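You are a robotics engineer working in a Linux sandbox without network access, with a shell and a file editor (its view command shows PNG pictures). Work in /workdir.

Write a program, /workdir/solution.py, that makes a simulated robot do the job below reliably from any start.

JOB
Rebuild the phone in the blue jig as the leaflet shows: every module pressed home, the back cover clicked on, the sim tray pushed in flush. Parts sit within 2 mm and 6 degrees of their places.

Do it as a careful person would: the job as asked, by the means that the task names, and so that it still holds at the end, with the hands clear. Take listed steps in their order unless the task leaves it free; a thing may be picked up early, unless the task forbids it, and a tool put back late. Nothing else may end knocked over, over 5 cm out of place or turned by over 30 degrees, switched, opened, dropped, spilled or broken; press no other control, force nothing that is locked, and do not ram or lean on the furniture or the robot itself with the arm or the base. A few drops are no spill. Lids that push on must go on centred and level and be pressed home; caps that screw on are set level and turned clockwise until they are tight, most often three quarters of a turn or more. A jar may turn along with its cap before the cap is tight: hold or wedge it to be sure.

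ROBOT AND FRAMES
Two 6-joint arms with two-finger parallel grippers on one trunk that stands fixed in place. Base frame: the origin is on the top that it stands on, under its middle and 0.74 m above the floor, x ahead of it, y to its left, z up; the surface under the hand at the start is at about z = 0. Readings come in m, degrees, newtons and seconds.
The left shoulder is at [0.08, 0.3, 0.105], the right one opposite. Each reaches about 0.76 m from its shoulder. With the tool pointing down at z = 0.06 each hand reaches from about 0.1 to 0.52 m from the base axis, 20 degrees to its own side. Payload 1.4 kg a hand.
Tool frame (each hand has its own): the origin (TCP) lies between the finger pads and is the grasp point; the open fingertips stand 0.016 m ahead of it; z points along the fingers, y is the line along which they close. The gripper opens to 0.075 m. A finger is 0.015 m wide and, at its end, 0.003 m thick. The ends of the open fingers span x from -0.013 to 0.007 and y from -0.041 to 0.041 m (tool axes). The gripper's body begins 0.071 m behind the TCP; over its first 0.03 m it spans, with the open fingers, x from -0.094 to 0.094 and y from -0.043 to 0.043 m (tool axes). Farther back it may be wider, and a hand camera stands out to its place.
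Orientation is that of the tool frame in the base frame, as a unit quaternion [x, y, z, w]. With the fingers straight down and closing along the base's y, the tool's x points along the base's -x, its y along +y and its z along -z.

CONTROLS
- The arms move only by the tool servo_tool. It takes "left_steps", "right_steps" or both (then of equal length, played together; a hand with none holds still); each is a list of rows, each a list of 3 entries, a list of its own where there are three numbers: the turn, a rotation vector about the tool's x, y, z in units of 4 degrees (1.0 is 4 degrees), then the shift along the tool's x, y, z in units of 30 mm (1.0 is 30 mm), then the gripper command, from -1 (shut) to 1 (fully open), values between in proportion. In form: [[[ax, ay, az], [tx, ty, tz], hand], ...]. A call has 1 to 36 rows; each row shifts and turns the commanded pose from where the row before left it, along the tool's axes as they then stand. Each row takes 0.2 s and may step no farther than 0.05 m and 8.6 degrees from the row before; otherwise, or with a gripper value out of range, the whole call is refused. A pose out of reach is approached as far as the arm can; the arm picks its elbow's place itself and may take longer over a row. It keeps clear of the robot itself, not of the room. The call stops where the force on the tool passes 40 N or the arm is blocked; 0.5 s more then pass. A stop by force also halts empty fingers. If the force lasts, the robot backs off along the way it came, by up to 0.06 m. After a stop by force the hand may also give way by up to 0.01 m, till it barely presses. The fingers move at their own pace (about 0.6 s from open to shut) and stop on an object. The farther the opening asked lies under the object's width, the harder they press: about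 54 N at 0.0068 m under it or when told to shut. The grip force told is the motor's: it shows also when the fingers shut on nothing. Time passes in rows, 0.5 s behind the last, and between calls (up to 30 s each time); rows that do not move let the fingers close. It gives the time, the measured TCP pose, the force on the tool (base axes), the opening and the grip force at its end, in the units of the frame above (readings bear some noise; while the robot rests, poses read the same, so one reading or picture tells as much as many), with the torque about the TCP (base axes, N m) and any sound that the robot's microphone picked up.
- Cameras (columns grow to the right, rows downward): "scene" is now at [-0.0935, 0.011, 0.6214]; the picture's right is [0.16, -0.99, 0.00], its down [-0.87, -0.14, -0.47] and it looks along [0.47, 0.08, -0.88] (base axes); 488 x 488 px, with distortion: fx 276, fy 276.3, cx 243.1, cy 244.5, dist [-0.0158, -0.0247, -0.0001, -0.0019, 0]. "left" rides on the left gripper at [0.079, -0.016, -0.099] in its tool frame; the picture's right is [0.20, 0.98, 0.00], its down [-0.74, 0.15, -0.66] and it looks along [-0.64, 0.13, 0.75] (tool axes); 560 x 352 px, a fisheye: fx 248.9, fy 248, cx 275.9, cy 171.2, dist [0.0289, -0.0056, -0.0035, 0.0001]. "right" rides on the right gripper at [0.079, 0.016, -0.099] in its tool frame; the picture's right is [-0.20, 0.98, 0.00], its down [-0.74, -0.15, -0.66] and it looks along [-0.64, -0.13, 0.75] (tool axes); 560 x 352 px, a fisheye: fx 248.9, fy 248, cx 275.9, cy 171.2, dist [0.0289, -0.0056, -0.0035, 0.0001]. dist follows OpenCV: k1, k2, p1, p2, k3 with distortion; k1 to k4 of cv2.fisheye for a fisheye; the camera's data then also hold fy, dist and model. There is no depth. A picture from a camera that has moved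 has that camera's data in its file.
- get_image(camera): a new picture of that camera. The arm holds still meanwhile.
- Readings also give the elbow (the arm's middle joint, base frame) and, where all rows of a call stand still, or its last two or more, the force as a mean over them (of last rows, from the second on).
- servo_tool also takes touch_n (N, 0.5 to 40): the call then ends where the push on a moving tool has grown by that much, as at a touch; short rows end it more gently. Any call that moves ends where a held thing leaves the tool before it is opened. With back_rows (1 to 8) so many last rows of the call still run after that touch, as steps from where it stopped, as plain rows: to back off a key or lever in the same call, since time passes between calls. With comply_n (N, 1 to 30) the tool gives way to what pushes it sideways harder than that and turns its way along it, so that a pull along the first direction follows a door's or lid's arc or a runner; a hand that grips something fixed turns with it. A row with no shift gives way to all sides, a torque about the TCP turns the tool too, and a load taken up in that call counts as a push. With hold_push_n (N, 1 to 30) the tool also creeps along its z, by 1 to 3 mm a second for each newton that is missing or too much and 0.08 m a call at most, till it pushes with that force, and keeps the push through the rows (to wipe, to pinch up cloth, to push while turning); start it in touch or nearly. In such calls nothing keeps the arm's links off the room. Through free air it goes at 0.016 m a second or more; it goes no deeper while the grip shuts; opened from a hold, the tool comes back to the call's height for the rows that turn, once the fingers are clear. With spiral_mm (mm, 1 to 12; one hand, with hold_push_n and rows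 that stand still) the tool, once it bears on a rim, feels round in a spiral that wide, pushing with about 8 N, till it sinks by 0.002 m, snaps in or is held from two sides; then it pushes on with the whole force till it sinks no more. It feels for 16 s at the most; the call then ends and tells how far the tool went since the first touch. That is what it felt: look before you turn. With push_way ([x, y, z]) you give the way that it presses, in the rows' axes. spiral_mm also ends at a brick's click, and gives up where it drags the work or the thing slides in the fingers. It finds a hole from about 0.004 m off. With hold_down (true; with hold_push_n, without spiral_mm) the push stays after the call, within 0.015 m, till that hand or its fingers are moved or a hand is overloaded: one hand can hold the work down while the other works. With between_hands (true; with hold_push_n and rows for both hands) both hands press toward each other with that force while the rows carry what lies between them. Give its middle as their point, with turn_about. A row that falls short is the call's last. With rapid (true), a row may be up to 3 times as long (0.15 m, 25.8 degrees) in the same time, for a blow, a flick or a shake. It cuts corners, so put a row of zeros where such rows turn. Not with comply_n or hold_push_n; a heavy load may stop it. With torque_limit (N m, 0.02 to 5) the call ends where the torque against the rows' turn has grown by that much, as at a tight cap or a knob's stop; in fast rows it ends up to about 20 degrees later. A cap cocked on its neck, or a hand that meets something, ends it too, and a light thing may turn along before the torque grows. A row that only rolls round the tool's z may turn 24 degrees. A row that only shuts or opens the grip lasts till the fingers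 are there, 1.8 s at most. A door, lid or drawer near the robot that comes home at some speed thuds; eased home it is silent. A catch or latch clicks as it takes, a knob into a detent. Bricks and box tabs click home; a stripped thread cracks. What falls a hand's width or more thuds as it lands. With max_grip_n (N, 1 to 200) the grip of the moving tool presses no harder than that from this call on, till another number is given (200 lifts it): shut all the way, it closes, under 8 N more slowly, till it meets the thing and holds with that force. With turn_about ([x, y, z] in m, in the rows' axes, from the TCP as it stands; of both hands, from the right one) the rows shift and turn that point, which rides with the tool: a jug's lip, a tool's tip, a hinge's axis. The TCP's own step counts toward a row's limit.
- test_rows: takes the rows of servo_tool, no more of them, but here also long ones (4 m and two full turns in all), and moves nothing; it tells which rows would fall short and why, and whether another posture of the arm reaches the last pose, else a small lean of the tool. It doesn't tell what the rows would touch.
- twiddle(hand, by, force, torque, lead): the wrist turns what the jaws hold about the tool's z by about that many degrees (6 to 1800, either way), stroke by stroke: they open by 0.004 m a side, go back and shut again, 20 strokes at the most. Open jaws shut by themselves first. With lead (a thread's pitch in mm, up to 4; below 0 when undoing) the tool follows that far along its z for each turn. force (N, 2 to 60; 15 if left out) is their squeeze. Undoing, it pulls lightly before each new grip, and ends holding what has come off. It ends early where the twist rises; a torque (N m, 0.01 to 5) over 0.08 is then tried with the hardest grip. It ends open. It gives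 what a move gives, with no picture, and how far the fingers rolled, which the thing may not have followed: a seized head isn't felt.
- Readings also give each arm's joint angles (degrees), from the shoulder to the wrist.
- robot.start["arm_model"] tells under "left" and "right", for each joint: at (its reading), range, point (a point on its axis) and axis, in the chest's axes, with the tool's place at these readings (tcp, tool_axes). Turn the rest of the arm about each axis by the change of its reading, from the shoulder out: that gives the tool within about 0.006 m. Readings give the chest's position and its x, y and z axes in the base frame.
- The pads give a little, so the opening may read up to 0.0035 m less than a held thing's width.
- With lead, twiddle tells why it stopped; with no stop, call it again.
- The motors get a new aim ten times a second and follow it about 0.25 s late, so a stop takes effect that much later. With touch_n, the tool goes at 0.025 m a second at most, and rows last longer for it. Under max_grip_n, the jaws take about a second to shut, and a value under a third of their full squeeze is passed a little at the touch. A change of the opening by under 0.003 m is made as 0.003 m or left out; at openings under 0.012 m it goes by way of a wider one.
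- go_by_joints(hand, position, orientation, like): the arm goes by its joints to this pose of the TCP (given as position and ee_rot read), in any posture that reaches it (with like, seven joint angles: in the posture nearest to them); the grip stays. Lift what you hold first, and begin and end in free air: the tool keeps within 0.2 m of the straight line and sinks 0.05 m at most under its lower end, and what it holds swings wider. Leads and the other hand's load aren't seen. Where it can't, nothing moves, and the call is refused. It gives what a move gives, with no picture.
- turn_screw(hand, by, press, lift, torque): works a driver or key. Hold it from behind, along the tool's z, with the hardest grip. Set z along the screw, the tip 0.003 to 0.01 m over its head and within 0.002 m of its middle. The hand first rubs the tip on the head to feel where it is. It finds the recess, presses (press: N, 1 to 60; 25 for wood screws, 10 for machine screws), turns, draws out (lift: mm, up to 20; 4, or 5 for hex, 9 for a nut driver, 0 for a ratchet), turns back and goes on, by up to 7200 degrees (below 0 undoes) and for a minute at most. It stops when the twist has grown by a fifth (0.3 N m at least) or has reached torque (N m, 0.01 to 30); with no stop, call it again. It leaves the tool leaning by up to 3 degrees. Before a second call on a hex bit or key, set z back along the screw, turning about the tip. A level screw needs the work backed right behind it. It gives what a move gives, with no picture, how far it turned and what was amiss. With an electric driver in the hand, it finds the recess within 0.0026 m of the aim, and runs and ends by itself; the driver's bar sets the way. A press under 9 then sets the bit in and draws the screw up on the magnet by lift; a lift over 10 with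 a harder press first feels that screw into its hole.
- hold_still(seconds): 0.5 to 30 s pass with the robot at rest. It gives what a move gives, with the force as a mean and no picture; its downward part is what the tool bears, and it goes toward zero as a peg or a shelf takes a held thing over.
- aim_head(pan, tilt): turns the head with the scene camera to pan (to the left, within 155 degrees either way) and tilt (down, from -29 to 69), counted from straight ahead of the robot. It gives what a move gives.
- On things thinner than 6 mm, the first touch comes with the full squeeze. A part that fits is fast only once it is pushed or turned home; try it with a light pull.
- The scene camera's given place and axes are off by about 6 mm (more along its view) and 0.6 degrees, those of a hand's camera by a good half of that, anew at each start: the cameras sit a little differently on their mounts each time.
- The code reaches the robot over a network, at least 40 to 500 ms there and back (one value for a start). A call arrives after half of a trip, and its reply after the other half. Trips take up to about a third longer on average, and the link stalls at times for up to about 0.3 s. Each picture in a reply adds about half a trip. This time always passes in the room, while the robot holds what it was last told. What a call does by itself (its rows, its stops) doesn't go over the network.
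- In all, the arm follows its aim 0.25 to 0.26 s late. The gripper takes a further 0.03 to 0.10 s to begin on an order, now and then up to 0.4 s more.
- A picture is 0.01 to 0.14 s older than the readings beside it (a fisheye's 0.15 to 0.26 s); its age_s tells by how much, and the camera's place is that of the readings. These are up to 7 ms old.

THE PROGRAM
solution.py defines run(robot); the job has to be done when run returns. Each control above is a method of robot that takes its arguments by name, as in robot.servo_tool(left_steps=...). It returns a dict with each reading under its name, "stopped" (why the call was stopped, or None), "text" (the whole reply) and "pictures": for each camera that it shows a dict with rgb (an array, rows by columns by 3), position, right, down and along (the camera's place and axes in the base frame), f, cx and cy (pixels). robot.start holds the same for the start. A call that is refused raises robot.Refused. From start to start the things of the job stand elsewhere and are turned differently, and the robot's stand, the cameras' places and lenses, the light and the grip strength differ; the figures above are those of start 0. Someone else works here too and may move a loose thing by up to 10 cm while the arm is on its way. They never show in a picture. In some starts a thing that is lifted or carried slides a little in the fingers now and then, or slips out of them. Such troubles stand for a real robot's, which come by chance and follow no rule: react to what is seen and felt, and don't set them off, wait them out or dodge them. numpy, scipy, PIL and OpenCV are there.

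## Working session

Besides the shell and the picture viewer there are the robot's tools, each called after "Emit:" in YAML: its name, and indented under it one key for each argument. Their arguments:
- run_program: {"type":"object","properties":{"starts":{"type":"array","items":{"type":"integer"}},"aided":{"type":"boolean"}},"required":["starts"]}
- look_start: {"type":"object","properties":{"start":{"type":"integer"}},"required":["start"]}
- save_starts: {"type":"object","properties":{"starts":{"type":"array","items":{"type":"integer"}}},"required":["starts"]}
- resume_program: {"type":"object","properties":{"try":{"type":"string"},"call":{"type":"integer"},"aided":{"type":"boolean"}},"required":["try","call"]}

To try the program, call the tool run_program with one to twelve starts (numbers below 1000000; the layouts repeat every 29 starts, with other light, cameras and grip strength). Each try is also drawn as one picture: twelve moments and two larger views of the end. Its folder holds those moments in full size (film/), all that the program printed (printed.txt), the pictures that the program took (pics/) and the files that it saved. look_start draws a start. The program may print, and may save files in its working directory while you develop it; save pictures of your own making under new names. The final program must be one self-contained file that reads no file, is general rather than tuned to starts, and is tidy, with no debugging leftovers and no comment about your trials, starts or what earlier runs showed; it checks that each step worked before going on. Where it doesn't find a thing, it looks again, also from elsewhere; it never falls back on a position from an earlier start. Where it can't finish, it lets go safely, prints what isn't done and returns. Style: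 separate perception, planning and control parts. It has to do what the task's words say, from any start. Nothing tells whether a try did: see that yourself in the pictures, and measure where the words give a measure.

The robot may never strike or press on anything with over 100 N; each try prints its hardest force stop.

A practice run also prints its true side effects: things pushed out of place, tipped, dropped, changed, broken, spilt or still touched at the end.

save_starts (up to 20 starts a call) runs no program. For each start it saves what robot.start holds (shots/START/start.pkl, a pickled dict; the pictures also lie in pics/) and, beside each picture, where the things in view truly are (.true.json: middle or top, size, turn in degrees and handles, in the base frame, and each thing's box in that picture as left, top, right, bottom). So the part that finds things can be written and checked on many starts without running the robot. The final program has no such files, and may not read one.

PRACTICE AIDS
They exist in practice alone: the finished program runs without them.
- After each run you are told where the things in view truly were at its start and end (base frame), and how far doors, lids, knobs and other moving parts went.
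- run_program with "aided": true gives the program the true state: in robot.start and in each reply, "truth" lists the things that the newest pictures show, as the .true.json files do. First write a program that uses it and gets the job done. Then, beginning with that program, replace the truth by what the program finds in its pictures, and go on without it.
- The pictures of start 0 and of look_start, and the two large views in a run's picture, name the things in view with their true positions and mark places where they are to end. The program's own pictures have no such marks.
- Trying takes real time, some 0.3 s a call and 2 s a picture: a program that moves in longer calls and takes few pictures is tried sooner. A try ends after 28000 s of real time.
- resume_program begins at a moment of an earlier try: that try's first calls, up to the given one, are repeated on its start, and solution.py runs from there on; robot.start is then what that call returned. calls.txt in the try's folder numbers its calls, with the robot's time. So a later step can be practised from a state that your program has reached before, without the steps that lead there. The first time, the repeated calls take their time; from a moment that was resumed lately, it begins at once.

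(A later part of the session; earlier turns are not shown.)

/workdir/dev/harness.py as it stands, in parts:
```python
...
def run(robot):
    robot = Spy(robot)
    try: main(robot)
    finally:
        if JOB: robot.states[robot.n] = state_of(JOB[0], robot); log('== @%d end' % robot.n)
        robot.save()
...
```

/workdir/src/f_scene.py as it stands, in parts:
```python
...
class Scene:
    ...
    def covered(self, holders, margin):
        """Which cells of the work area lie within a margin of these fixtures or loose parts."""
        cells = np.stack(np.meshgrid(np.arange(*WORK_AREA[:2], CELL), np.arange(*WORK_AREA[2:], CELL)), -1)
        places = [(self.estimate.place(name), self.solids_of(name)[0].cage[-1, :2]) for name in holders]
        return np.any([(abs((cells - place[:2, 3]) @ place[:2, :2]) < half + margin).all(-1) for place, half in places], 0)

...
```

Emit:
run_program:
  starts: [58,69,70,73,74,75,76,77,91,60,66,72]
  aided: true

```text
start 58: the program ran to its end; ended at 489 s after 286 calls; force stops 0; side effects: none; picture: runs/031_start58/film.png
truly, at the start (base frame, m): earpiece middle [0.332, 0.247, 0.017], turned -90.0 degrees; phone battery middle [0.162, -0.096, 0.017], turned -91.0 degrees; loaded sim tray middle [0.274, 0.221, 0.015], turned -90.0 degrees; main board middle [0.227, 0.279, 0.016], turned -90.0 degrees; shield plate middle [0.217, 0.221, 0.015], turned -90.0 degrees; radio shield middle [0.332, 0.209, 0.015], turned -90.0 degrees; large camera middle [0.29, 0.285, 0.018], turned -90.0 degrees; small camera middle [0.332, 0.285, 0.018], turned -90.0 degrees; port board middle [0.162, -0.162, 0.016], turned -91.0 degrees; loudspeaker middle [0.221, -0.163, 0.017], turned -91.0 degrees; link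 strip middle [0.268, -0.118, 0.017], turned -91.0 degrees; back cover middle [0.314, 0.092, 0.004], turned 84.0 degrees; thumb nut middle [0.378, 0.44, 0.015], turned 90.0 degrees; board rest middle [0.272, 0.249, 0.008], turned -90.0 degrees; thumb nut middle [0.318, 0.44, 0.015], turned 90.0 degrees; beeper middle [0.262, 0.444, 0.014], turned -90.0 degrees
truly, at the end (base frame, m): vibration motor middle [0.222, -0.123, 0.017], turned -91.0 degrees; phone battery middle [0.162, -0.096, 0.017], turned -91.0 degrees; loaded sim tray middle [0.275, 0.223, 0.015], turned -90.0 degrees; main board middle [0.218, 0.099, 0.029], turned -89.0 degrees; shield plate middle [0.216, 0.189, 0.007], turned -130.0 degrees; radio shield middle [0.233, 0.107, 0.031], turned -90.0 degrees; port board middle [0.218, 0.013, 0.027], turned -90.0 degrees; loudspeaker middle [0.221, -0.163, 0.017], turned -91.0 degrees; link strip middle [0.268, -0.118, 0.017], turned -91.0 degrees; back cover middle [0.314, 0.092, 0.004], turned 84.0 degrees; board rest middle [0.273, 0.251, 0.008], turned -90.0 degrees; coin battery middle [0.232, 0.444, 0.016], turned -90.0 degrees; beeper middle [0.262, 0.444, 0.014], turned -90.0 degrees; thumb nut middle [0.318, 0.44, 0.015], turned 90.0 degrees; socket clamp middle [0.172, 0.458, 0.016], turned -90.0 degrees; hard disk middle [0.26, 0.52, 0.056], turned 0.0 degrees
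Trouble with the main board: the left hand did not get through: stopped in row 6 (left hand): the held thing left the tool; the commanded pose is now the measured one
Trouble with the shield plate: the shield plate is not where it was
Trouble with the shield plate: the left hand did not get through: out of reach
Trouble with the shield plate: the shield plate is not where it was
Trouble with the shield plate: the left hand did not get through: out of reach
Trouble with the shield plate: the left hand did not get through: out of reach
Trouble with the shield plate: the fingers missed the shield plate
STOPPED the shield plate is still not in after 6 attempts

start 69: the program ran to its end; ended at 716 s after 631 calls; force stops 0; side effects: none; picture: runs/031_start69/film.png
truly, at the start (base frame, m): earpiece middle [0.406, 0.268, 0.017], turned -96.0 degrees; vibration motor middle [0.3, -0.104, 0.017], turned -73.0 degrees; phone battery middle [0.235, -0.097, 0.017], turned -73.0 degrees; loaded sim tray middle [0.345, 0.248, 0.015], turned -96.0 degrees; main board middle [0.305, 0.31, 0.016], turned -96.0 degrees; shield plate middle [0.289, 0.254, 0.015], turned -96.0 degrees; radio shield middle [0.402, 0.23, 0.015], turned -96.0 degrees; large camera middle [0.368, 0.31, 0.018], turned -96.0 degrees; small camera middle [0.41, 0.305, 0.018], turned -96.0 degrees; port board middle [0.256, -0.16, 0.016], turned -73.0 degrees; loudspeaker middle [0.312, -0.142, 0.017], turned -73.0 degrees; link strip middle [0.342, -0.084, 0.017], turned -73.0 degrees; back cover middle [0.436, 0.061, 0.004], turned 19.0 degrees; board rest middle [0.346, 0.276, 0.008], turned -96.0 degrees; open phone frame middle [0.318, 0.12, 0.026], turned -90.0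 degrees; thumb nut middle [0.418, 0.49, 0.015], turned 90.0 degrees
truly, at the end (base frame, m): loaded sim tray middle [0.303, 0.149, 0.025], turned -92.0 degrees; back cover middle [0.318, 0.12, 0.031], turned -90.0 degrees; board rest middle [0.346, 0.276, 0.008], turned -96.0 degrees; socket clamp middle [0.272, 0.508, 0.016], turned -90.0 degrees; coin battery middle [0.332, 0.494, 0.016], turned -90.0 degrees; beeper middle [0.362, 0.494, 0.014], turned -90.0 degrees; open phone frame middle [0.318, 0.12, 0.026], turned -90.0 degrees; chip rest middle [0.308, 0.54, 0.01], turned -90.0 degrees; thumb nut middle [0.418, 0.49, 0.015], turned 90.0 degrees; module rest middle [0.286, -0.106, 0.007], turned -73.0 degrees; flash drive middle [0.324, 0.558, 0.016], turned -90.0 degrees; hard disk middle [0.36, 0.57, 0.056], turned 0.0 degrees; processor middle [0.266, 0.58, 0.017], turned -90.0 degrees; thumb nut middle [0.478, 0.49, 0.015], turned 90.0 degrees; yellow cloth middle [0.274, -0.621, 0.003], its own corners [[0.094, -0.467, 0.003], [0.12, -0.788, 0.003], [0.443, -0.769, 0.003], [0.417, -0.447, 0.003]], 100% lying open; phone leaflet middle [0.627, 0.12, 0.133], turned -90.0 degrees
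Trouble with the back cover: the fingers missed the back cover

start 70: the program ran to its end; ended at 698 s after 541 calls; force stops 0; side effects: none; picture: runs/031_start70/film.png
truly, at the start (base frame, m): earpiece middle [0.343, 0.232, 0.017], turned -106.0 degrees; vibration motor middle [0.34, -0.211, 0.017], turned -98.0 degrees; phone battery middle [0.284, -0.177, 0.017], turned -98.0 degrees; loaded sim tray middle [0.28, 0.224, 0.015], turned -106.0 degrees; main board middle [0.251, 0.293, 0.016], turned -106.0 degrees; shield plate middle [0.225, 0.24, 0.015], turned -106.0 degrees; radio shield middle [0.332, 0.196, 0.015], turned -106.0 degrees; large camera middle [0.313, 0.281, 0.018], turned -106.0 degrees; small camera middle [0.353, 0.269, 0.018], turned -106.0 degrees; port board middle [0.276, -0.243, 0.016], turned -98.0 degrees; loudspeaker middle [0.334, -0.251, 0.017], turned -98.0 degrees; link strip middle [0.386, -0.212, 0.017], turned -98.0 degrees; back cover middle [0.418, 0.081, 0.004], turned -79.0 degrees; thumb nut middle [0.418, 0.39, 0.015], turned 90.0 degrees; beeper middle [0.362, 0.394, 0.014], turned -90.0 degrees; coin battery middle [0.332, 0.394, 0.016], turned -90.0 degrees
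truly, at the end (base frame, m): back cover middle [0.318, 0.02, 0.031], turned -90.0 degrees; socket clamp middle [0.272, 0.408, 0.016], turned -90.0 degrees; coin battery middle [0.332, 0.394, 0.016], turned -90.0 degrees; board rest middle [0.286, 0.251, 0.008], turned -106.0 degrees; chip rest middle [0.308, 0.44, 0.01], turned -90.0 degrees; beeper middle [0.362, 0.394, 0.014], turned -90.0 degrees; processor middle [0.266, 0.48, 0.017], turned -90.0 degrees; flash drive middle [0.324, 0.458, 0.016], turned -90.0 degrees; hard disk middle [0.36, 0.47, 0.056], turned 0.0 degrees; module rest middle [0.326, -0.208, 0.007], turned -98.0 degrees; thumb nut middle [0.418, 0.39, 0.015], turned 90.0 degrees; thumb nut middle [0.478, 0.39, 0.015], turned 90.0 degrees; open phone frame middle [0.318, 0.02, 0.026], turned -90.0 degrees; computer test frame middle [0.333, 0.68, 0.025], turned -90.0 degrees; heat sink middle [0.488, 0.62, 0.006], turned -90.0 degrees; yellow cloth middle [0.274, -0.721, 0.003], its own corners [[0.094, -0.567, 0.003], [0.12, -0.888, 0.003], [0.443, -0.869, 0.003], [0.417, -0.547, 0.003]], 100% lying open

start 73: the program ran to its end; ended at 634 s after 488 calls; force stops 0; side effects: none; picture: runs/031_start73/film.png
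truly, at the start (base frame, m): earpiece middle [0.355, 0.178, 0.017], turned -87.0 degrees; vibration motor middle [0.341, -0.191, 0.017], turned -94.0 degrees; phone battery middle [0.283, -0.16, 0.017], turned -94.0 degrees; loaded sim tray middle [0.298, 0.149, 0.015], turned -87.0 degrees; main board middle [0.248, 0.205, 0.016], turned -87.0 degrees; shield plate middle [0.241, 0.147, 0.015], turned -87.0 degrees; radio shield middle [0.356, 0.14, 0.015], turned -87.0 degrees; large camera middle [0.311, 0.214, 0.018], turned -87.0 degrees; small camera middle [0.353, 0.216, 0.018], turned -87.0 degrees; port board middle [0.279, -0.226, 0.016], turned -94.0 degrees; loudspeaker middle [0.338, -0.231, 0.017], turned -94.0 degrees; link strip middle [0.387, -0.188, 0.017], turned -94.0 degrees; back cover middle [0.169, 0.037, 0.004], turned -175.0 degrees; thumb nut middle [0.418, 0.34, 0.015], turned 90.0 degrees; beeper middle [0.362, 0.344, 0.014], turned -90.0 degrees; coin battery middle [0.332, 0.344, 0.016], turned -90.0 degrees
truly, at the end (base frame, m): back cover middle [0.318, -0.03, 0.031], turned -90.0 degrees; socket clamp middle [0.272, 0.358, 0.016], turned -90.0 degrees; coin battery middle [0.332, 0.344, 0.016], turned -90.0 degrees; chip rest middle [0.308, 0.39, 0.01], turned -90.0 degrees; processor middle [0.266, 0.43, 0.017], turned -90.0 degrees; hard disk middle [0.36, 0.42, 0.056], turned 0.0 degrees; flash drive middle [0.324, 0.408, 0.016], turned -90.0 degrees; beeper middle [0.362, 0.344, 0.014], turned -90.0 degrees; thumb nut middle [0.418, 0.34, 0.015], turned 90.0 degrees; board rest middle [0.295, 0.177, 0.008], turned -87.0 degrees; module rest middle [0.327, -0.188, 0.007], turned -94.0 degrees; thumb nut middle [0.478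, 0.34, 0.015], turned 90.0 degrees; open phone frame middle [0.318, -0.03, 0.026], turned -90.0 degrees; computer test frame middle [0.333, 0.63, 0.025], turned -90.0 degrees; heat sink middle [0.488, 0.57, 0.006], turned -90.0 degrees; phone leaflet middle [0.552, 0.035, 0.133], turned -86.0 degrees

start 74: the program crashed; ended at 570 s after 522 calls; force stops 0; side effects: none; picture: runs/031_start74/film.png
truly, at the start (base frame, m): earpiece middle [0.296, 0.277, 0.017], turned -101.0 degrees; phone battery middle [0.152, -0.062, 0.017], turned -99.0 degrees; loaded sim tray middle [0.234, 0.262, 0.015], turned -101.0 degrees; main board middle [0.199, 0.328, 0.016], turned -101.0 degrees; shield plate middle [0.178, 0.273, 0.015], turned -101.0 degrees; radio shield middle [0.289, 0.239, 0.015], turned -101.0 degrees; large camera middle [0.262, 0.322, 0.018], turned -101.0 degrees; small camera middle [0.303, 0.314, 0.018], turned -101.0 degrees; port board middle [0.143, -0.128, 0.016], turned -99.0 degrees; loudspeaker middle [0.201, -0.137, 0.017], turned -99.0 degrees; link strip middle [0.254, -0.099, 0.017], turned -99.0 degrees; back cover middle [0.112, 0.115, 0.004], turned 171.0 degrees; thumb nut middle [0.428, 0.44, 0.015], turned 90.0 degrees; thumb nut middle [0.368, 0.44, 0.015], turned 90.0 degrees; phone leaflet middle [0.522, 0.167, 0.133], turned -101.0 degrees; beeper middle [0.312, 0.444, 0.014], turned -90.0 degrees
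truly, at the end (base frame, m): loaded sim tray middle [0.234, 0.262, 0.015], turned -101.0 degrees; back cover middle [0.268, 0.07, 0.031], turned -90.0 degrees; board rest middle [0.237, 0.29, 0.008], turned -101.0 degrees; socket clamp middle [0.222, 0.458, 0.016], turned -90.0 degrees; coin battery middle [0.282, 0.444, 0.016], turned -90.0 degrees; chip rest middle [0.258, 0.49, 0.01], turned -90.0 degrees; hard disk middle [0.31, 0.52, 0.056], turned 0.0 degrees; flash drive middle [0.274, 0.508, 0.016], turned -90.0 degrees; processor middle [0.216, 0.53, 0.017], turned -90.0 degrees; thumb nut middle [0.428, 0.44, 0.015], turned 90.0 degrees; module rest middle [0.194, -0.093, 0.007], turned -99.0 degrees; open phone frame middle [0.268, 0.07, 0.026], turned -90.0 degrees; phone leaflet middle [0.522, 0.167, 0.133], turned -101.0 degrees; yellow cloth middle [0.224, -0.671, 0.003], its own corners [[0.044, -0.517, 0.003], [0.07, -0.838, 0.003], [0.393, -0.819, 0.003], [0.367, -0.497, 0.003]], 100% lying open; heat sink middle [0.438, 0.67, 0.006], turned -90.0 degrees; computer test frame middle [0.283, 0.73, 0.025], turned -90.0 degrees
aw_of(x.pose @ pose(turn=(0, 180, 0))), -np.degrees(np.arcsin(x.pose[2, 0]))) + ' cost %.1f' % x.cost if isinstance(x, Grasp) else '') for x in a], 'wall %.0f' % (time.time() - T0)); return _f(*a, **k)
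                                                                                                                                                                                                                                                                                                 ~~^^^^^^^^^
  File "solution.py", line 1786, in fit_in
    self.recover(part)
    ~~~~~~~~~~~~^^^^^^
  File "solution.py", line 1903, in wrapped
    log('== @%d' % robot.n, _n, *[getattr(x, 'name', None) or (x.side + ' yaw %.0f pitch %.0f' % (yaw_of(x.pose @ pose(turn=(0, 180, 0))), -np.degrees(np.arcsin(x.pose[2, 0]))) + ' cost %.1f' % x.cost if isinstance(x, Grasp) else '') for x in a], 'wall %.0f' % (time.time() - T0)); return _f(*a, **k)
                                                                                                                                                                                                                                                                                                 ~~^^^^^^^^^
  File "solution.py", line 1777, in recover
    self.survey()
    ~~~~~~~~~~~^^
  File "solution.py", line 1903, in wrapped
    log('== @%d' % robot.n, _n, *[getattr(x, 'name', None) or (x.side + ' yaw %.0f pitch %.0f' % (yaw_of(x.pose @ pose(turn=(0, 180, 0))), -np.degrees(np.arcsin(x.pose[2, 0]))) + ' cost %.1f' % x.cost if isinstance(x, Grasp) else '') for x in a], 'wall %.0f' % (time.time() - T0)); return _f(*a, **k)
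                                                                                                                                                                                                                                                                                                 ~~^^^^^^^^^
  File "solution.py", line 1526, in survey
    self.scene.chart(picture)
    ~~~~~~~~~~~~~~~~^^^^^^^^^
  File "solution.py", line 1024, in chart
    known = self.bare_table(picture) | self.covered(self.from_afar, 15)
                                       ~~~~~~~~~~~~^^^^^^^^^^^^^^^^^^^^
  File "solution.py", line 1019, in covered
    places = [(self.estimate.place(name), self.solids_of(name)[0].cage[-1, :2]) for name in holders]
                                          ~~~~~~~~~~~~~~~~~~~~^^^
IndexError: list index out of range

start 75: the program ran to its end; ended at 761 s after 657 calls; force stops 0; side effects: none; picture: runs/031_start75/film.png
truly, at the start (base frame, m): earpiece middle [0.338, 0.333, 0.017], turned -106.0 degrees; phone battery middle [0.192, -0.087, 0.017], turned -70.0 degrees; loaded sim tray middle [0.275, 0.324, 0.015], turned -106.0 degrees; main board middle [0.246, 0.393, 0.016], turned -106.0 degrees; shield plate middle [0.22, 0.34, 0.015], turned -106.0 degrees; radio shield middle [0.328, 0.296, 0.015], turned -106.0 degrees; large camera middle [0.308, 0.381, 0.018], turned -106.0 degrees; small camera middle [0.349, 0.369, 0.018], turned -106.0 degrees; port board middle [0.215, -0.149, 0.016], turned -70.0 degrees; loudspeaker middle [0.27, -0.129, 0.017], turned -70.0 degrees; link strip middle [0.298, -0.071, 0.017], turned -70.0 degrees; back cover middle [0.381, 0.077, 0.004], turned -129.0 degrees; board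 rest middle [0.281, 0.351, 0.008], turned -106.0 degrees; thumb nut middle [0.368, 0.49, 0.015], turned 90.0 degrees; thumb nut middle [0.428, 0.49, 0.015], turned 90.0 degrees; open phone frame middle [0.268, 0.12, 0.026], turned -90.0 degrees
truly, at the end (base frame, m): back cover middle [0.281, 0.12, 0.034], turned -92.0 degrees; board rest middle [0.281, 0.351, 0.008], turned -106.0 degrees; coin battery middle [0.282, 0.494, 0.016], turned -90.0 degrees; socket clamp middle [0.222, 0.508, 0.016], turned -90.0 degrees; beeper middle [0.312, 0.494, 0.014], turned -90.0 degrees; open phone frame middle [0.281, 0.12, 0.029], turned -92.0 degrees; thumb nut middle [0.368, 0.49, 0.015], turned 90.0 degrees; chip rest middle [0.258, 0.54, 0.01], turned -90.0 degrees; flash drive middle [0.274, 0.558, 0.016], turned -90.0 degrees; hard disk middle [0.31, 0.57, 0.056], turned 0.0 degrees; module rest middle [0.243, -0.095, 0.007], turned -70.0 degrees; processor middle [0.216, 0.58, 0.017], turned -90.0 degrees; thumb nut middle [0.428, 0.49, 0.015], turned 90.0 degrees; yellow cloth middle [0.224, -0.621, 0.003], its own corners [[0.044, -0.467, 0.003], [0.07, -0.788, 0.003], [0.393, -0.769, 0.003], [0.367, -0.447, 0.003]], 100% lying open; phone leaflet middle [0.568, 0.089, 0.133], turned -89.0 degrees
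Trouble with the back cover: the back cover is not where it was

start 76: the program ran to its end; ended at 535 s after 472 calls; force stops 0; side effects: none; picture: runs/031_start76/film.png
truly, at the start (base frame, m): earpiece middle [0.344, 0.259, 0.017], turned -84.0 degrees; phone battery middle [0.17, -0.162, 0.017], turned -101.0 degrees; loaded sim tray middle [0.289, 0.226, 0.015], turned -84.0 degrees; main board middle [0.236, 0.279, 0.016], turned -84.0 degrees; shield plate middle [0.232, 0.22, 0.015], turned -84.0 degrees; radio shield middle [0.348, 0.221, 0.015], turned -84.0 degrees; large camera middle [0.298, 0.292, 0.018], turned -84.0 degrees; small camera middle [0.34, 0.296, 0.018], turned -84.0 degrees; port board middle [0.158, -0.227, 0.016], turned -101.0 degrees; loudspeaker middle [0.216, -0.238, 0.017], turned -101.0 degrees; link strip middle [0.27, -0.202, 0.017], turned -101.0 degrees; back cover middle [0.163, 0.023, 0.004], turned 14.0 degrees; thumb nut middle [0.418, 0.39, 0.015], turned 90.0 degrees; beeper middle [0.362, 0.394, 0.014], turned -90.0 degrees; coin battery middle [0.332, 0.394, 0.016], turned -90.0 degrees; board rest middle [0.284, 0.254, 0.008], turned -84.0 degrees
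truly, at the end (base frame, m): back cover middle [0.318, 0.02, 0.031], turned -90.0 degrees; socket clamp middle [0.272, 0.408, 0.016], turned -90.0 degrees; board rest middle [0.284, 0.254, 0.008], turned -84.0 degrees; coin battery middle [0.332, 0.394, 0.016], turned -90.0 degrees; beeper middle [0.362, 0.394, 0.014], turned -90.0 degrees; chip rest middle [0.308, 0.44, 0.01], turned -90.0 degrees; hard disk middle [0.36, 0.47, 0.056], turned 0.0 degrees; flash drive middle [0.324, 0.458, 0.016], turned -90.0 degrees; processor middle [0.266, 0.48, 0.017], turned -90.0 degrees; module rest middle [0.211, -0.194, 0.007], turned -101.0 degrees; thumb nut middle [0.418, 0.39, 0.015], turned 90.0 degrees; thumb nut middle [0.478, 0.39, 0.015], turned 90.0 degrees; open phone frame middle [0.318, 0.02, 0.026], turned -90.0 degrees; computer test frame middle [0.333, 0.68, 0.025], turned -90.0 degrees; heat sink middle [0.488, 0.62, 0.006], turned -90.0 degrees; yellow cloth middle [0.274, -0.721, 0.003], its own corners [[0.094, -0.567, 0.003], [0.12, -0.888, 0.003], [0.443, -0.869, 0.003], [0.417, -0.547, 0.003]], 100% lying open

start 77: the program ran to its end; ended at 726 s after 541 calls; force stops 0; side effects: none; picture: runs/031_start77/film.png
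truly, at the start (base frame, m): earpiece middle [0.276, 0.194, 0.017], turned -107.0 degrees; phone battery middle [0.166, -0.158, 0.017], turned -86.0 degrees; loaded sim tray middle [0.213, 0.186, 0.015], turned -107.0 degrees; main board middle [0.184, 0.255, 0.016], turned -107.0 degrees; shield plate middle [0.158, 0.202, 0.015], turned -107.0 degrees; radio shield middle [0.265, 0.158, 0.015], turned -107.0 degrees; large camera middle [0.247, 0.243, 0.018], turned -107.0 degrees; small camera middle [0.287, 0.23, 0.018], turned -107.0 degrees; port board middle [0.172, -0.224, 0.016], turned -86.0 degrees; loudspeaker middle [0.231, -0.22, 0.017], turned -86.0 degrees; link strip middle [0.273, -0.17, 0.017], turned -86.0 degrees; back cover middle [0.332, -0.031, 0.004], turned 31.0 degrees; thumb nut middle [0.378, 0.39, 0.015], turned 90.0 degrees; thumb nut middle [0.318, 0.39, 0.015], turned 90.0 degrees; beeper middle [0.262, 0.394, 0.014], turned -90.0 degrees; coin battery middle [0.232, 0.394, 0.016], turned -90.0 degrees
truly, at the end (base frame, m): loaded sim tray middle [0.213, 0.186, 0.015], turned -107.0 degrees; back cover middle [0.218, 0.021, 0.033], turned -90.0 degrees; coin battery middle [0.232, 0.394, 0.016], turned -90.0 degrees; beeper middle [0.262, 0.394, 0.014], turned -90.0 degrees; thumb nut middle [0.318, 0.39, 0.015], turned 90.0 degrees; socket clamp middle [0.172, 0.408, 0.016], turned -90.0 degrees; hard disk middle [0.26, 0.47, 0.056], turned 0.0 degrees; chip rest middle [0.208, 0.44, 0.01], turned -90.0 degrees; flash drive middle [0.224, 0.458, 0.016], turned -90.0 degrees; board rest middle [0.219, 0.213, 0.008], turned -107.0 degrees; thumb nut middle [0.378, 0.39, 0.015], turned 90.0 degrees; processor middle [0.166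, 0.48, 0.017], turned -90.0 degrees; module rest middle [0.214, -0.179, 0.007], turned -86.0 degrees; open phone frame middle [0.218, 0.02, 0.026], turned -90.0 degrees; heat sink middle [0.388, 0.62, 0.006], turned -90.0 degrees; computer test frame middle [0.233, 0.68, 0.025], turned -90.0 degrees
Trouble with the earpiece: the earpiece does not go home
STOPPED the port board does not go home

start 91: the program ran to its end; ended at 671 s after 481 calls; force stops 0; side effects: none; picture: runs/031_start91/film.png
truly, at the start (base frame, m): earpiece middle [0.407, 0.189, 0.017], turned -76.0 degrees; vibration motor middle [0.27, -0.243, 0.017], turned -82.0 degrees; phone battery middle [0.207, -0.225, 0.017], turned -82.0 degrees; loaded sim tray middle [0.357, 0.15, 0.015], turned -76.0 degrees; main board middle [0.298, 0.195, 0.016], turned -76.0 degrees; shield plate middle [0.302, 0.136, 0.015], turned -76.0 degrees; radio shield middle [0.417, 0.153, 0.015], turned -76.0 degrees; large camera middle [0.357, 0.216, 0.018], turned -76.0 degrees; small camera middle [0.398, 0.226, 0.018], turned -76.0 degrees; port board middle [0.217, -0.291, 0.016], turned -82.0 degrees; loudspeaker middle [0.275, -0.283, 0.017], turned -82.0 degrees; link strip middle [0.314, -0.231, 0.017], turned -82.0 degrees; back cover middle [0.392, -0.051, 0.004], turned 77.0 degrees; thumb nut middle [0.368, 0.34, 0.015], turned 90.0 degrees; thumb nut middle [0.428, 0.34, 0.015], turned 90.0 degrees; beeper middle [0.312, 0.344, 0.014], turned -90.0 degrees
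truly, at the end (base frame, m): back cover middle [0.268, -0.03, 0.031], turned -90.0 degrees; socket clamp middle [0.222, 0.358, 0.016], turned -90.0 degrees; coin battery middle [0.282, 0.344, 0.016], turned -90.0 degrees; hard disk middle [0.31, 0.42, 0.056], turned 0.0 degrees; beeper middle [0.312, 0.344, 0.014], turned -90.0 degrees; chip rest middle [0.258, 0.39, 0.01], turned -90.0 degrees; flash drive middle [0.274, 0.408, 0.016], turned -90.0 degrees; processor middle [0.216, 0.43, 0.017], turned -90.0 degrees; module rest middle [0.255, -0.243, 0.007], turned -82.0 degrees; thumb nut middle [0.368, 0.34, 0.015], turned 90.0 degrees; thumb nut middle [0.428, 0.34, 0.015], turned 90.0 degrees; board rest middle [0.349, 0.177, 0.008], turned -76.0 degrees; open phone frame middle [0.268, -0.03, 0.026], turned -90.0 degrees; computer test frame middle [0.283, 0.63, 0.025], turned -90.0 degrees; heat sink middle [0.438, 0.57, 0.006], turned -90.0 degrees; phone leaflet middle [0.561, -0.028, 0.133], turned -90.0 degrees

start 60: the program ran to its end; ended at 699 s after 590 calls; force stops 0; side effects: none; picture: runs/031_start60/film.png
truly, at the start (base frame, m): earpiece middle [0.297, 0.223, 0.017], turned -86.0 degrees; phone battery middle [0.169, -0.181, 0.017], turned -76.0 degrees; loaded sim tray middle [0.241, 0.193, 0.015], turned -86.0 degrees; main board middle [0.19, 0.247, 0.016], turned -86.0 degrees; shield plate middle [0.184, 0.189, 0.015], turned -86.0 degrees; radio shield middle [0.299, 0.185, 0.015], turned -86.0 degrees; large camera middle [0.252, 0.258, 0.018], turned -86.0 degrees; small camera middle [0.294, 0.261, 0.018], turned -86.0 degrees; port board middle [0.187, -0.245, 0.016], turned -76.0 degrees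; loudspeaker middle [0.244, -0.23, 0.017], turned -76.0 degrees; link strip middle [0.277, -0.174, 0.017], turned -76.0 degrees; back cover middle [0.44, -0.028, 0.004], turned 59.0 degrees; thumb nut middle [0.418, 0.39, 0.015], turned 90.0 degrees; beeper middle [0.362, 0.394, 0.014], turned -90.0 degrees; coin battery middle [0.332, 0.394, 0.016], turned -90.0 degrees; hard disk middle [0.36, 0.47, 0.056], turned 0.0 degrees
truly, at the end (base frame, m): back cover middle [0.318, 0.02, 0.031], turned -90.0 degrees; socket clamp middle [0.272, 0.408, 0.016], turned -90.0 degrees; coin battery middle [0.332, 0.394, 0.016], turned -90.0 degrees; board rest middle [0.237, 0.22, 0.008], turned -86.0 degrees; chip rest middle [0.308, 0.44, 0.01], turned -90.0 degrees; module rest middle [0.22, -0.193, 0.007], turned -76.0 degrees; beeper middle [0.362, 0.394, 0.014], turned -90.0 degrees; processor middle [0.266, 0.48, 0.017], turned -90.0 degrees; flash drive middle [0.324, 0.458, 0.016], turned -90.0 degrees; hard disk middle [0.36, 0.47, 0.056], turned 0.0 degrees; thumb nut middle [0.418, 0.39, 0.015], turned 90.0 degrees; thumb nut middle [0.478, 0.39, 0.015], turned 90.0 degrees; open phone frame middle [0.318, 0.02, 0.026], turned -90.0 degrees; computer test frame middle [0.333, 0.68, 0.025], turned -90.0 degrees; heat sink middle [0.488, 0.62, 0.006], turned -90.0 degrees; yellow cloth middle [0.274, -0.721, 0.003], its own corners [[0.094, -0.567, 0.003], [0.12, -0.888, 0.003], [0.443, -0.869, 0.003], [0.417, -0.547, 0.003]], 100% lying open

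start 66: the program ran to its end; ended at 691 s after 575 calls; force stops 0; side effects: none; picture: runs/031_start66/film.png
truly, at the start (base frame, m): earpiece middle [0.276, 0.186, 0.017], turned -83.0 degrees; vibration motor middle [0.347, -0.177, 0.017], turned -94.0 degrees; phone battery middle [0.289, -0.147, 0.017], turned -94.0 degrees; loaded sim tray middle [0.222, 0.153, 0.015], turned -83.0 degrees; main board middle [0.168, 0.205, 0.016], turned -83.0 degrees; shield plate middle [0.165, 0.146, 0.015], turned -83.0 degrees; radio shield middle [0.281, 0.148, 0.015], turned -83.0 degrees; large camera middle [0.23, 0.218, 0.018], turned -83.0 degrees; small camera middle [0.272, 0.223, 0.018], turned -83.0 degrees; port board middle [0.285, -0.213, 0.016], turned -94.0 degrees; loudspeaker middle [0.344, -0.217, 0.017], turned -94.0 degrees; link strip middle [0.393, -0.175, 0.017], turned -94.0 degrees; back cover middle [0.126, -0.066, 0.004], turned 69.0 degrees; thumb nut middle [0.418, 0.39, 0.015], turned 90.0 degrees; beeper middle [0.362, 0.394, 0.014], turned -90.0 degrees; coin battery middle [0.332, 0.394, 0.016], turned -90.0 degrees
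truly, at the end (base frame, m): back cover middle [0.318, 0.02, 0.031], turned -90.0 degrees; socket clamp middle [0.272, 0.408, 0.016], turned -90.0 degrees; coin battery middle [0.332, 0.394, 0.016], turned -90.0 degrees; beeper middle [0.362, 0.394, 0.014], turned -90.0 degrees; chip rest middle [0.308, 0.44, 0.01], turned -90.0 degrees; flash drive middle [0.324, 0.458, 0.016], turned -90.0 degrees; hard disk middle [0.36, 0.47, 0.056], turned 0.0 degrees; processor middle [0.266, 0.48, 0.017], turned -90.0 degrees; board rest middle [0.217, 0.181, 0.008], turned -83.0 degrees; thumb nut middle [0.418, 0.39, 0.015], turned 90.0 degrees; module rest middle [0.334, -0.174, 0.007], turned -94.0 degrees; thumb nut middle [0.478, 0.39, 0.015], turned 90.0 degrees; open phone frame middle [0.318, 0.02, 0.026], turned -90.0 degrees; computer test frame middle [0.333, 0.68, 0.025], turned -90.0 degrees; heat sink middle [0.488, 0.62, 0.006], turned -90.0 degrees; yellow cloth middle [0.274, -0.721, 0.003], its own corners [[0.094, -0.567, 0.003], [0.12, -0.888, 0.003], [0.443, -0.869, 0.003], [0.417, -0.547, 0.003]], 100% lying open
Trouble with the battery: the battery does not go home
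Trouble with the link strip: the right hand did not get through: stopped in row 3 (right hand): the held thing left the tool; the commanded pose is now the measured one

start 72: the program ran to its end; ended at 552 s after 328 calls; force stops 0; side effects: none; picture: runs/031_start72/film.png
truly, at the start (base frame, m): earpiece middle [0.377, 0.113, 0.017], turned -120.0 degrees; vibration motor middle [0.339, -0.296, 0.017], turned -59.0 degrees; phone battery middle [0.274, -0.305, 0.017], turned -59.0 degrees; loaded sim tray middle [0.313, 0.119, 0.015], turned -120.0 degrees; main board middle [0.301, 0.193, 0.016], turned -120.0 degrees; shield plate middle [0.264, 0.148, 0.015], turned -120.0 degrees; radio shield middle [0.358, 0.08, 0.015], turned -120.0 degrees; large camera middle [0.359, 0.167, 0.018], turned -120.0 degrees; small camera middle [0.395, 0.146, 0.018], turned -120.0 degrees; port board middle [0.309, -0.361, 0.016], turned -59.0 degrees; loudspeaker middle [0.359, -0.331, 0.017], turned -59.0 degrees; link strip middle [0.375, -0.268, 0.017], turned -59.0 degrees; back cover middle [0.433, -0.039, 0.004], turned 143.0 degrees; thumb nut middle [0.418, 0.29, 0.015], turned 90.0 degrees; hard disk middle [0.36, 0.37, 0.056], turned 0.0 degrees; beeper middle [0.362, 0.294, 0.014], turned -90.0 degrees
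truly, at the end (base frame, m): earpiece middle [0.301, -0.026, 0.028], turned -90.0 degrees; vibration motor middle [0.339, -0.296, 0.017], turned -59.0 degrees; phone battery middle [0.274, -0.305, 0.017], turned -59.0 degrees; loaded sim tray middle [0.313, 0.119, 0.015], turned -120.0 degrees; main board middle [0.318, -0.051, 0.029], turned -90.0 degrees; shield plate middle [0.308, -0.051, 0.031], turned -90.0 degrees; radio shield middle [0.333, -0.043, 0.031], turned -90.0 degrees; large camera middle [0.359, 0.167, 0.018], turned -120.0 degrees; small camera middle [0.39, 0.119, 0.01], turned 54.0 degrees; port board middle [0.318, -0.137, 0.027], turned -90.0 degrees; loudspeaker middle [0.359, -0.331, 0.017], turned -59.0 degrees; link strip middle [0.375, -0.268, 0.017], turned -59.0 degrees; back cover middle [0.433, -0.039, 0.004], turned 143.0 degrees; socket clamp middle [0.272, 0.308, 0.016], turned -90.0 degrees; processor middle [0.266, 0.38, 0.017], turned -90.0 degrees; hard disk middle [0.36, 0.37, 0.056], turned 0.0 degrees
Trouble with the port board: the right hand did not get through: stopped in row 4 (right hand): the held thing left the tool; the commanded pose is now the measured one
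Trouble with the small camera: the left hand did not get through: stopped in row 5 (left hand): the held thing left the tool; the commanded pose is now the measured one
Trouble with the small camera: the small camera is nowhere to be seen
Trouble with the small camera: the small camera is nowhere to be seen
Trouble with the small camera: the small camera is nowhere to be seen
Trouble with the small camera: the small camera is nowhere to be seen
Trouble with the small camera: the small camera is nowhere to be seen
STOPPED the small camera is still not in after 6 attempts
```

```bash
cd /workdir
f() { sed -e 's/array//g' -e 's/servo //' -e 's/rows /r/' | grep -v "picture [0-9]" | cut -c1-${1:-170}; }
echo ==74; sed -n '/fit_in sim tray/,$p' runs/031_start74/log.txt | f | head -30; echo ==75;  sed -n '/insert sim tray/,$p' runs/031_start75/log.txt | f | grep -vE "rows? ?2  t|r2  t" | head -90
```

```text
==74
== @515 fit_in sim tray wall 974
== @515 fetch sim tray wall 974
== @515 choose sim tray  wall 974
   #516 test left hand would fall short: row 3, 4, 5, 6 (row 3: the arm would meet the robot's body; short by 0.051 m and 25.0 degrees; another posture of the arm 
   #517 test left hand would fall short: row 3, 4, 5, 6 (row 3: the arm would meet the robot's body; short by 0.04 m and 20.0 degrees; another posture of the arm r
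   #518 test left hand would fall short: row 3, 4, 5, 6, 7, 8 (row 3: the arm would meet the robot's body; short by 0.059 m and 28.0 degrees; another posture of th
   #519 test left hand would fall short: row 3, 4, 5 (row 3: the arm would meet the robot's body; short by 0.027 m and 13.0 degrees; another posture of the arm rea
   #520 test left hand would fall short: row 2, 3, 4 (row 2: the arm would meet the robot's body; short by 0.006 m and 3.0 degrees; another posture of the arm reac
== @520 choose sim tray  wall 980
== @520 choose sim tray  wall 980
== @520 choose sim tray  wall 981
== @520 choose sim tray  wall 981
== @520 choose sim tray  wall 982
== @520 choose sim tray  wall 982
== @520 choose sim tray  wall 983
== @520 choose sim tray  wall 984
TROUBLE sim tray no hand can take the sim tray where it lies
== @520 recover sim tray wall 984
== @520 survey wall 984
   #521 left r16  t=569.6 F=[-0.4, -0.1, -1.1] op=0.0 gf=28.6 
afar 0.62 0.89 [268.  70.]
afar 0.61 0.87 [268.  70.]
afar 0.35 0.52 [267.  31.]
afar 0.62 0.9 [234. 290.]
afar 0.57 0.75 [234. 290.]
afar 0.3 0.54 [258. 285.]
== @522 end
==75
== @542 insert sim tray wall 1081
   #543 left r4  t=631.0 F=[0.0, -0.6, -0.6] op=15.2 gf=13.3 
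   #544 left r9  t=633.4 F=[0.0, 2.1, 0.0] op=15.2 gf=13.8 
L125 jig m0.82 s4.1 jump [-0.9 -0.   0.5] tip [-70.4  28.8  24.2] | m0.90 e0.88 px579 rel [-44.5   0.2   1.3  -0.4   0.6  -0.7] TRUE [208. 149.  26.] 0 tilt 1
drift [-0.97  0.01  0.49] [-0.04 -0.66  0.16]
   #546 left r3  t=635.3 F=[-0.1, 0.7, -0.5] op=15.2 gf=14.1 
L126 jig m0.81 s1.6 jump [0.  0.2 0.2] tip [-60.3  29.5  24. ] | m0.80 e0.46 px585 rel [-34.7   0.5   0.7  -0.1   0.6  -0.2] TRUE [219. 149.  26.] 0 tilt 2
drift [-0.54 -0.02  0.3 ] [-0.02 -0.37  0.11]
   #552 left r3  t=641.2 F=[-0.4, 0.9, -0.2] op=15.2 gf=13.3 
insert 2 [-1.16  0.53 -0.11]
   #553 left r4  t=642.6 F=[-1.8, 0.5, -0.3] op=15.2 gf=13.5 
insert -1 [-0.76  0.57  0.5 ]
   #554 left r3  t=643.8 F=[-1.3, 1.0, -1.4] op=15.2 gf=13.5 
insert -4 [-2.51  0.92  0.81]
   #555 left r4  t=645.2 F=[-1.9, 0.8, 0.8] op=15.2 gf=13.9 
insert -7 [-3.07  0.51  0.66]
   #556 left r3  t=646.5 F=[1.3, -0.9, 0.3] op=15.2 gf=13.5 
L127 jig m0.82 s2.0 jump [0.1 0.3 0.3] tip [-59.8  29.7  25.5] | m0.81 e0.60 px590 rel [-34.3   0.6   2.3  -0.1   0.4  -0.1] TRUE [219. 149.  27.] 0 tilt 2
drift [-0.54 -0.04  0.2 ] [ 0.   -0.77  0.21]
L128 jig m0.82 s1.1 jump [0.2 0.1 0.1] tip [-60.2  29.2  25. ] | m0.82 e0.53 px587 rel [-34.5   0.1   1.7  -0.1  -0.3  -0.3] TRUE [219. 149.  27.] 0 tilt 2
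drift [-0.68 -0.03  0.32] [ 0.01 -0.69  0.17]
   #570 left r3  t=660.1 F=[-0.4, -0.1, -0.2] op=15.2 gf=13.9 
insert 2 [-0.4   0.8   0.91]
   #571 left r3  t=661.4 F=[-0.5, 0.3, 0.6] op=15.2 gf=13.8 
insert -1 [-1.04  1.04  0.2 ]
   #572 left r4  t=662.8 F=[-2.4, -0.4, 0.3] op=15.2 gf=14.0 
insert -4 [-2.42  0.93  0.59]
   #573 left r4  t=664.1 F=[-0.8, 0.8, 0.3] op=15.2 gf=13.9 
insert -7 [-2.36  0.67  0.39]
   #574 left r4  t=665.6 F=[-1.2, -0.3, 1.4] op=15.2 gf=13.3 
insert -10 [-3.12  0.61  0.17]
   #575 left r4  t=667.0 F=[0.4, -0.4, 0.1] op=15.2 gf=13.9 
L129 jig m0.81 s1.7 jump [0.1 0.3 0.4] tip [-59.8  29.   25.5] | m0.84 e0.66 px593 rel [-33.9  -0.2   2.1  -0.4  -0.7  -0.5] TRUE [219. 148.  27.] 0 tilt 2
drift [-0.94 -0.04  0.43] [ 0.01 -1.72  0.2 ]
MISS 3 [1.  2.3]
L130 jig m0.81 s0.8 jump [-0.1  0.1  0.2] tip [-59.9  29.3  25. ] | m0.84 e0.57 px589 rel [-33.9   0.2   1.6  -0.1  -1.   -0.1] TRUE [219. 149.  26.] 0 tilt 2
drift [-0.98 -0.03  0.49] [ 0.05 -1.54  0.12]
   #593 left r3  t=684.6 F=[-0.5, 0.6, -0.7] op=15.2 gf=13.8 
insert 2 [-0.83  0.35  0.39]
   #594 left r3  t=685.8 F=[0.1, -2.1, 0.8] op=15.2 gf=13.1 
insert -1 [-1.2   0.78  2.34]
   #595 left r4  t=687.2 F=[-2.4, 2.3, -0.7] op=15.2 gf=13.6 
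insert -4 [-2.18  1.1   0.31]
   #596 left r4  t=688.6 F=[-1.0, 0.5, -0.2] op=15.2 gf=13.2 
insert -7 [-2.92  0.1   0.57]
   #597 left r4  t=690.0 F=[-1.0, 0.7, -0.1] op=15.2 gf=13.9 
insert -10 [-2.44  0.66  0.58]
   #598 left r4  t=691.5 F=[-0.3, 0.6, 1.2] op=15.2 gf=13.2 
insert -12 [-3.16  0.78  0.71]
   #599 left r4  t=692.9 F=[0.6, -0.8, -0.1] op=15.2 gf=13.6 
L131 jig m0.81 s1.2 jump [-0.2 -0.2  0.1] tip [-60.2  29.1  25.9] | m0.85 e0.72 px592 rel [-34.5   0.    2.7  -0.1  -1.   -0.3] TRUE [219. 148.  27.] 0 tilt 2
drift [-0.72 -0.04  0.2 ] [ 0.02 -1.57  0.17]
   #605 left r3  t=698.7 F=[-0.8, -0.2, -1.1] op=15.2 gf=13.5 
insert 2 [-1.05  0.36  1.51]
   #606 left r4  t=700.1 F=[-1.7, 1.3, -1.1] op=15.2 gf=13.9 
insert -1 [-1.69  0.94  1.71]
   #607 left r4  t=701.5 F=[-1.5, 0.2, -1.5] op=15.2 gf=13.9 
insert -4 [-3.76  0.95  0.74]
L132 jig m0.81 s0.5 jump [-0.   0.5 -0.1] tip [-59.7  29.   23.5] | m0.81 e0.46 px591 rel [-34.1  -0.2   0.3  -0.1  -1.3  -0. ] TRUE [219. 148.  25.] 0 tilt 2
drift [-0.66 -0.04  0.27] [ 0.03 -1.18  0.04]
   #617 left r3  t=711.4 F=[-1.0, 1.1, -0.5] op=15.2 gf=13.5 
insert 2 [-0.28  0.14 -0.46]
   #618 left r3  t=712.6 F=[-1.2, -0.6, -0.3] op=15.2 gf=13.7 
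insert -1 [-1.56  1.14 -1.09]
   #619 left r4  t=714.0 F=[-1.1, 0.6, -0.8] op=15.2 gf=13.3 
insert -4 [-4.31  1.52 -1.12]
L133 jig m0.81 s0.5 jump [0.3 0.  0.2] tip [-60.   29.1  25.1] | m0.85 e0.66 px592 rel [-34.1  -0.1   1.8   0.   -1.8  -0.1] TRUE [219. 148.  27.] 0 tilt 2
drift [-0.92 -0.05  0.4 ] [ 0.05 -1.69  0.17]
   #625 left r3  t=719.9 F=[-1.0, 0.2, -0.1] op=15.2 gf=13.6 
insert 2 [-0.95  1.23  1.56]
   #626 left r4  t=721.4 F=[-1.5, -0.3, 0.0] op=15.2 gf=13.7 
insert -1 [-0.81  1.81  0.75]
   #627 left r4  t=722.8 F=[-1.3, 0.6, -0.4] op=15.2 gf=13.5 
insert -4 [-2.52  1.06  0.54]
   #628 left r4  t=724.1 F=[-0.7, 0.3, 0.7] op=15.2 gf=13.4 
insert -7 [-0.6   0.22 -0.01]
   #629 left r3  t=725.4 F=[-0.9, 0.6, -0.1] op=15.2 gf=13.5 
insert -10 [-1.25  0.38  0.19]
   #630 left r3  t=726.5 F=[-1.2, -0.1, 0.3] op=15.2 gf=13.6 
insert -12 [-1.95  0.11  0.17]
   #631 left r1  t=727.6 F=[-0.8, 1.1, -0.3] op=20.0 gf=0.0 
   #632 left r6  t=729.4 F=[1.1, -0.8, 0.4] op=20.0 gf=0.0 
L134 jig m0.80 s1.2 jump [-0.4 -0.1  0.1] tip [-68.5  28.2  23.8] | m0.93 e0.77 px579 rel [-20.2  -0.4   0.    0.   -2.2  -1.2] TRUE [233. 148.  25.] 0 tilt 4
== @633 push_flush sim tray wall 1220
== @633 first_reachable  wall 1220
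   #634 test every row is in reach
   #635 left r6  t=732.0 F=[-1.2, -2.7, 0.7] op=0.0 gf=38.7 
MISS 1 [2.4 0.8]
L135 jig m0.67 s3.1 jump [ 0.1  0.5 -0.3] tip [-56.7  29.5  19.9]
   #645 left r4  t=741.9 F=[-4.3, -1.0, 3.8] op=0.0 gf=38.1 
```

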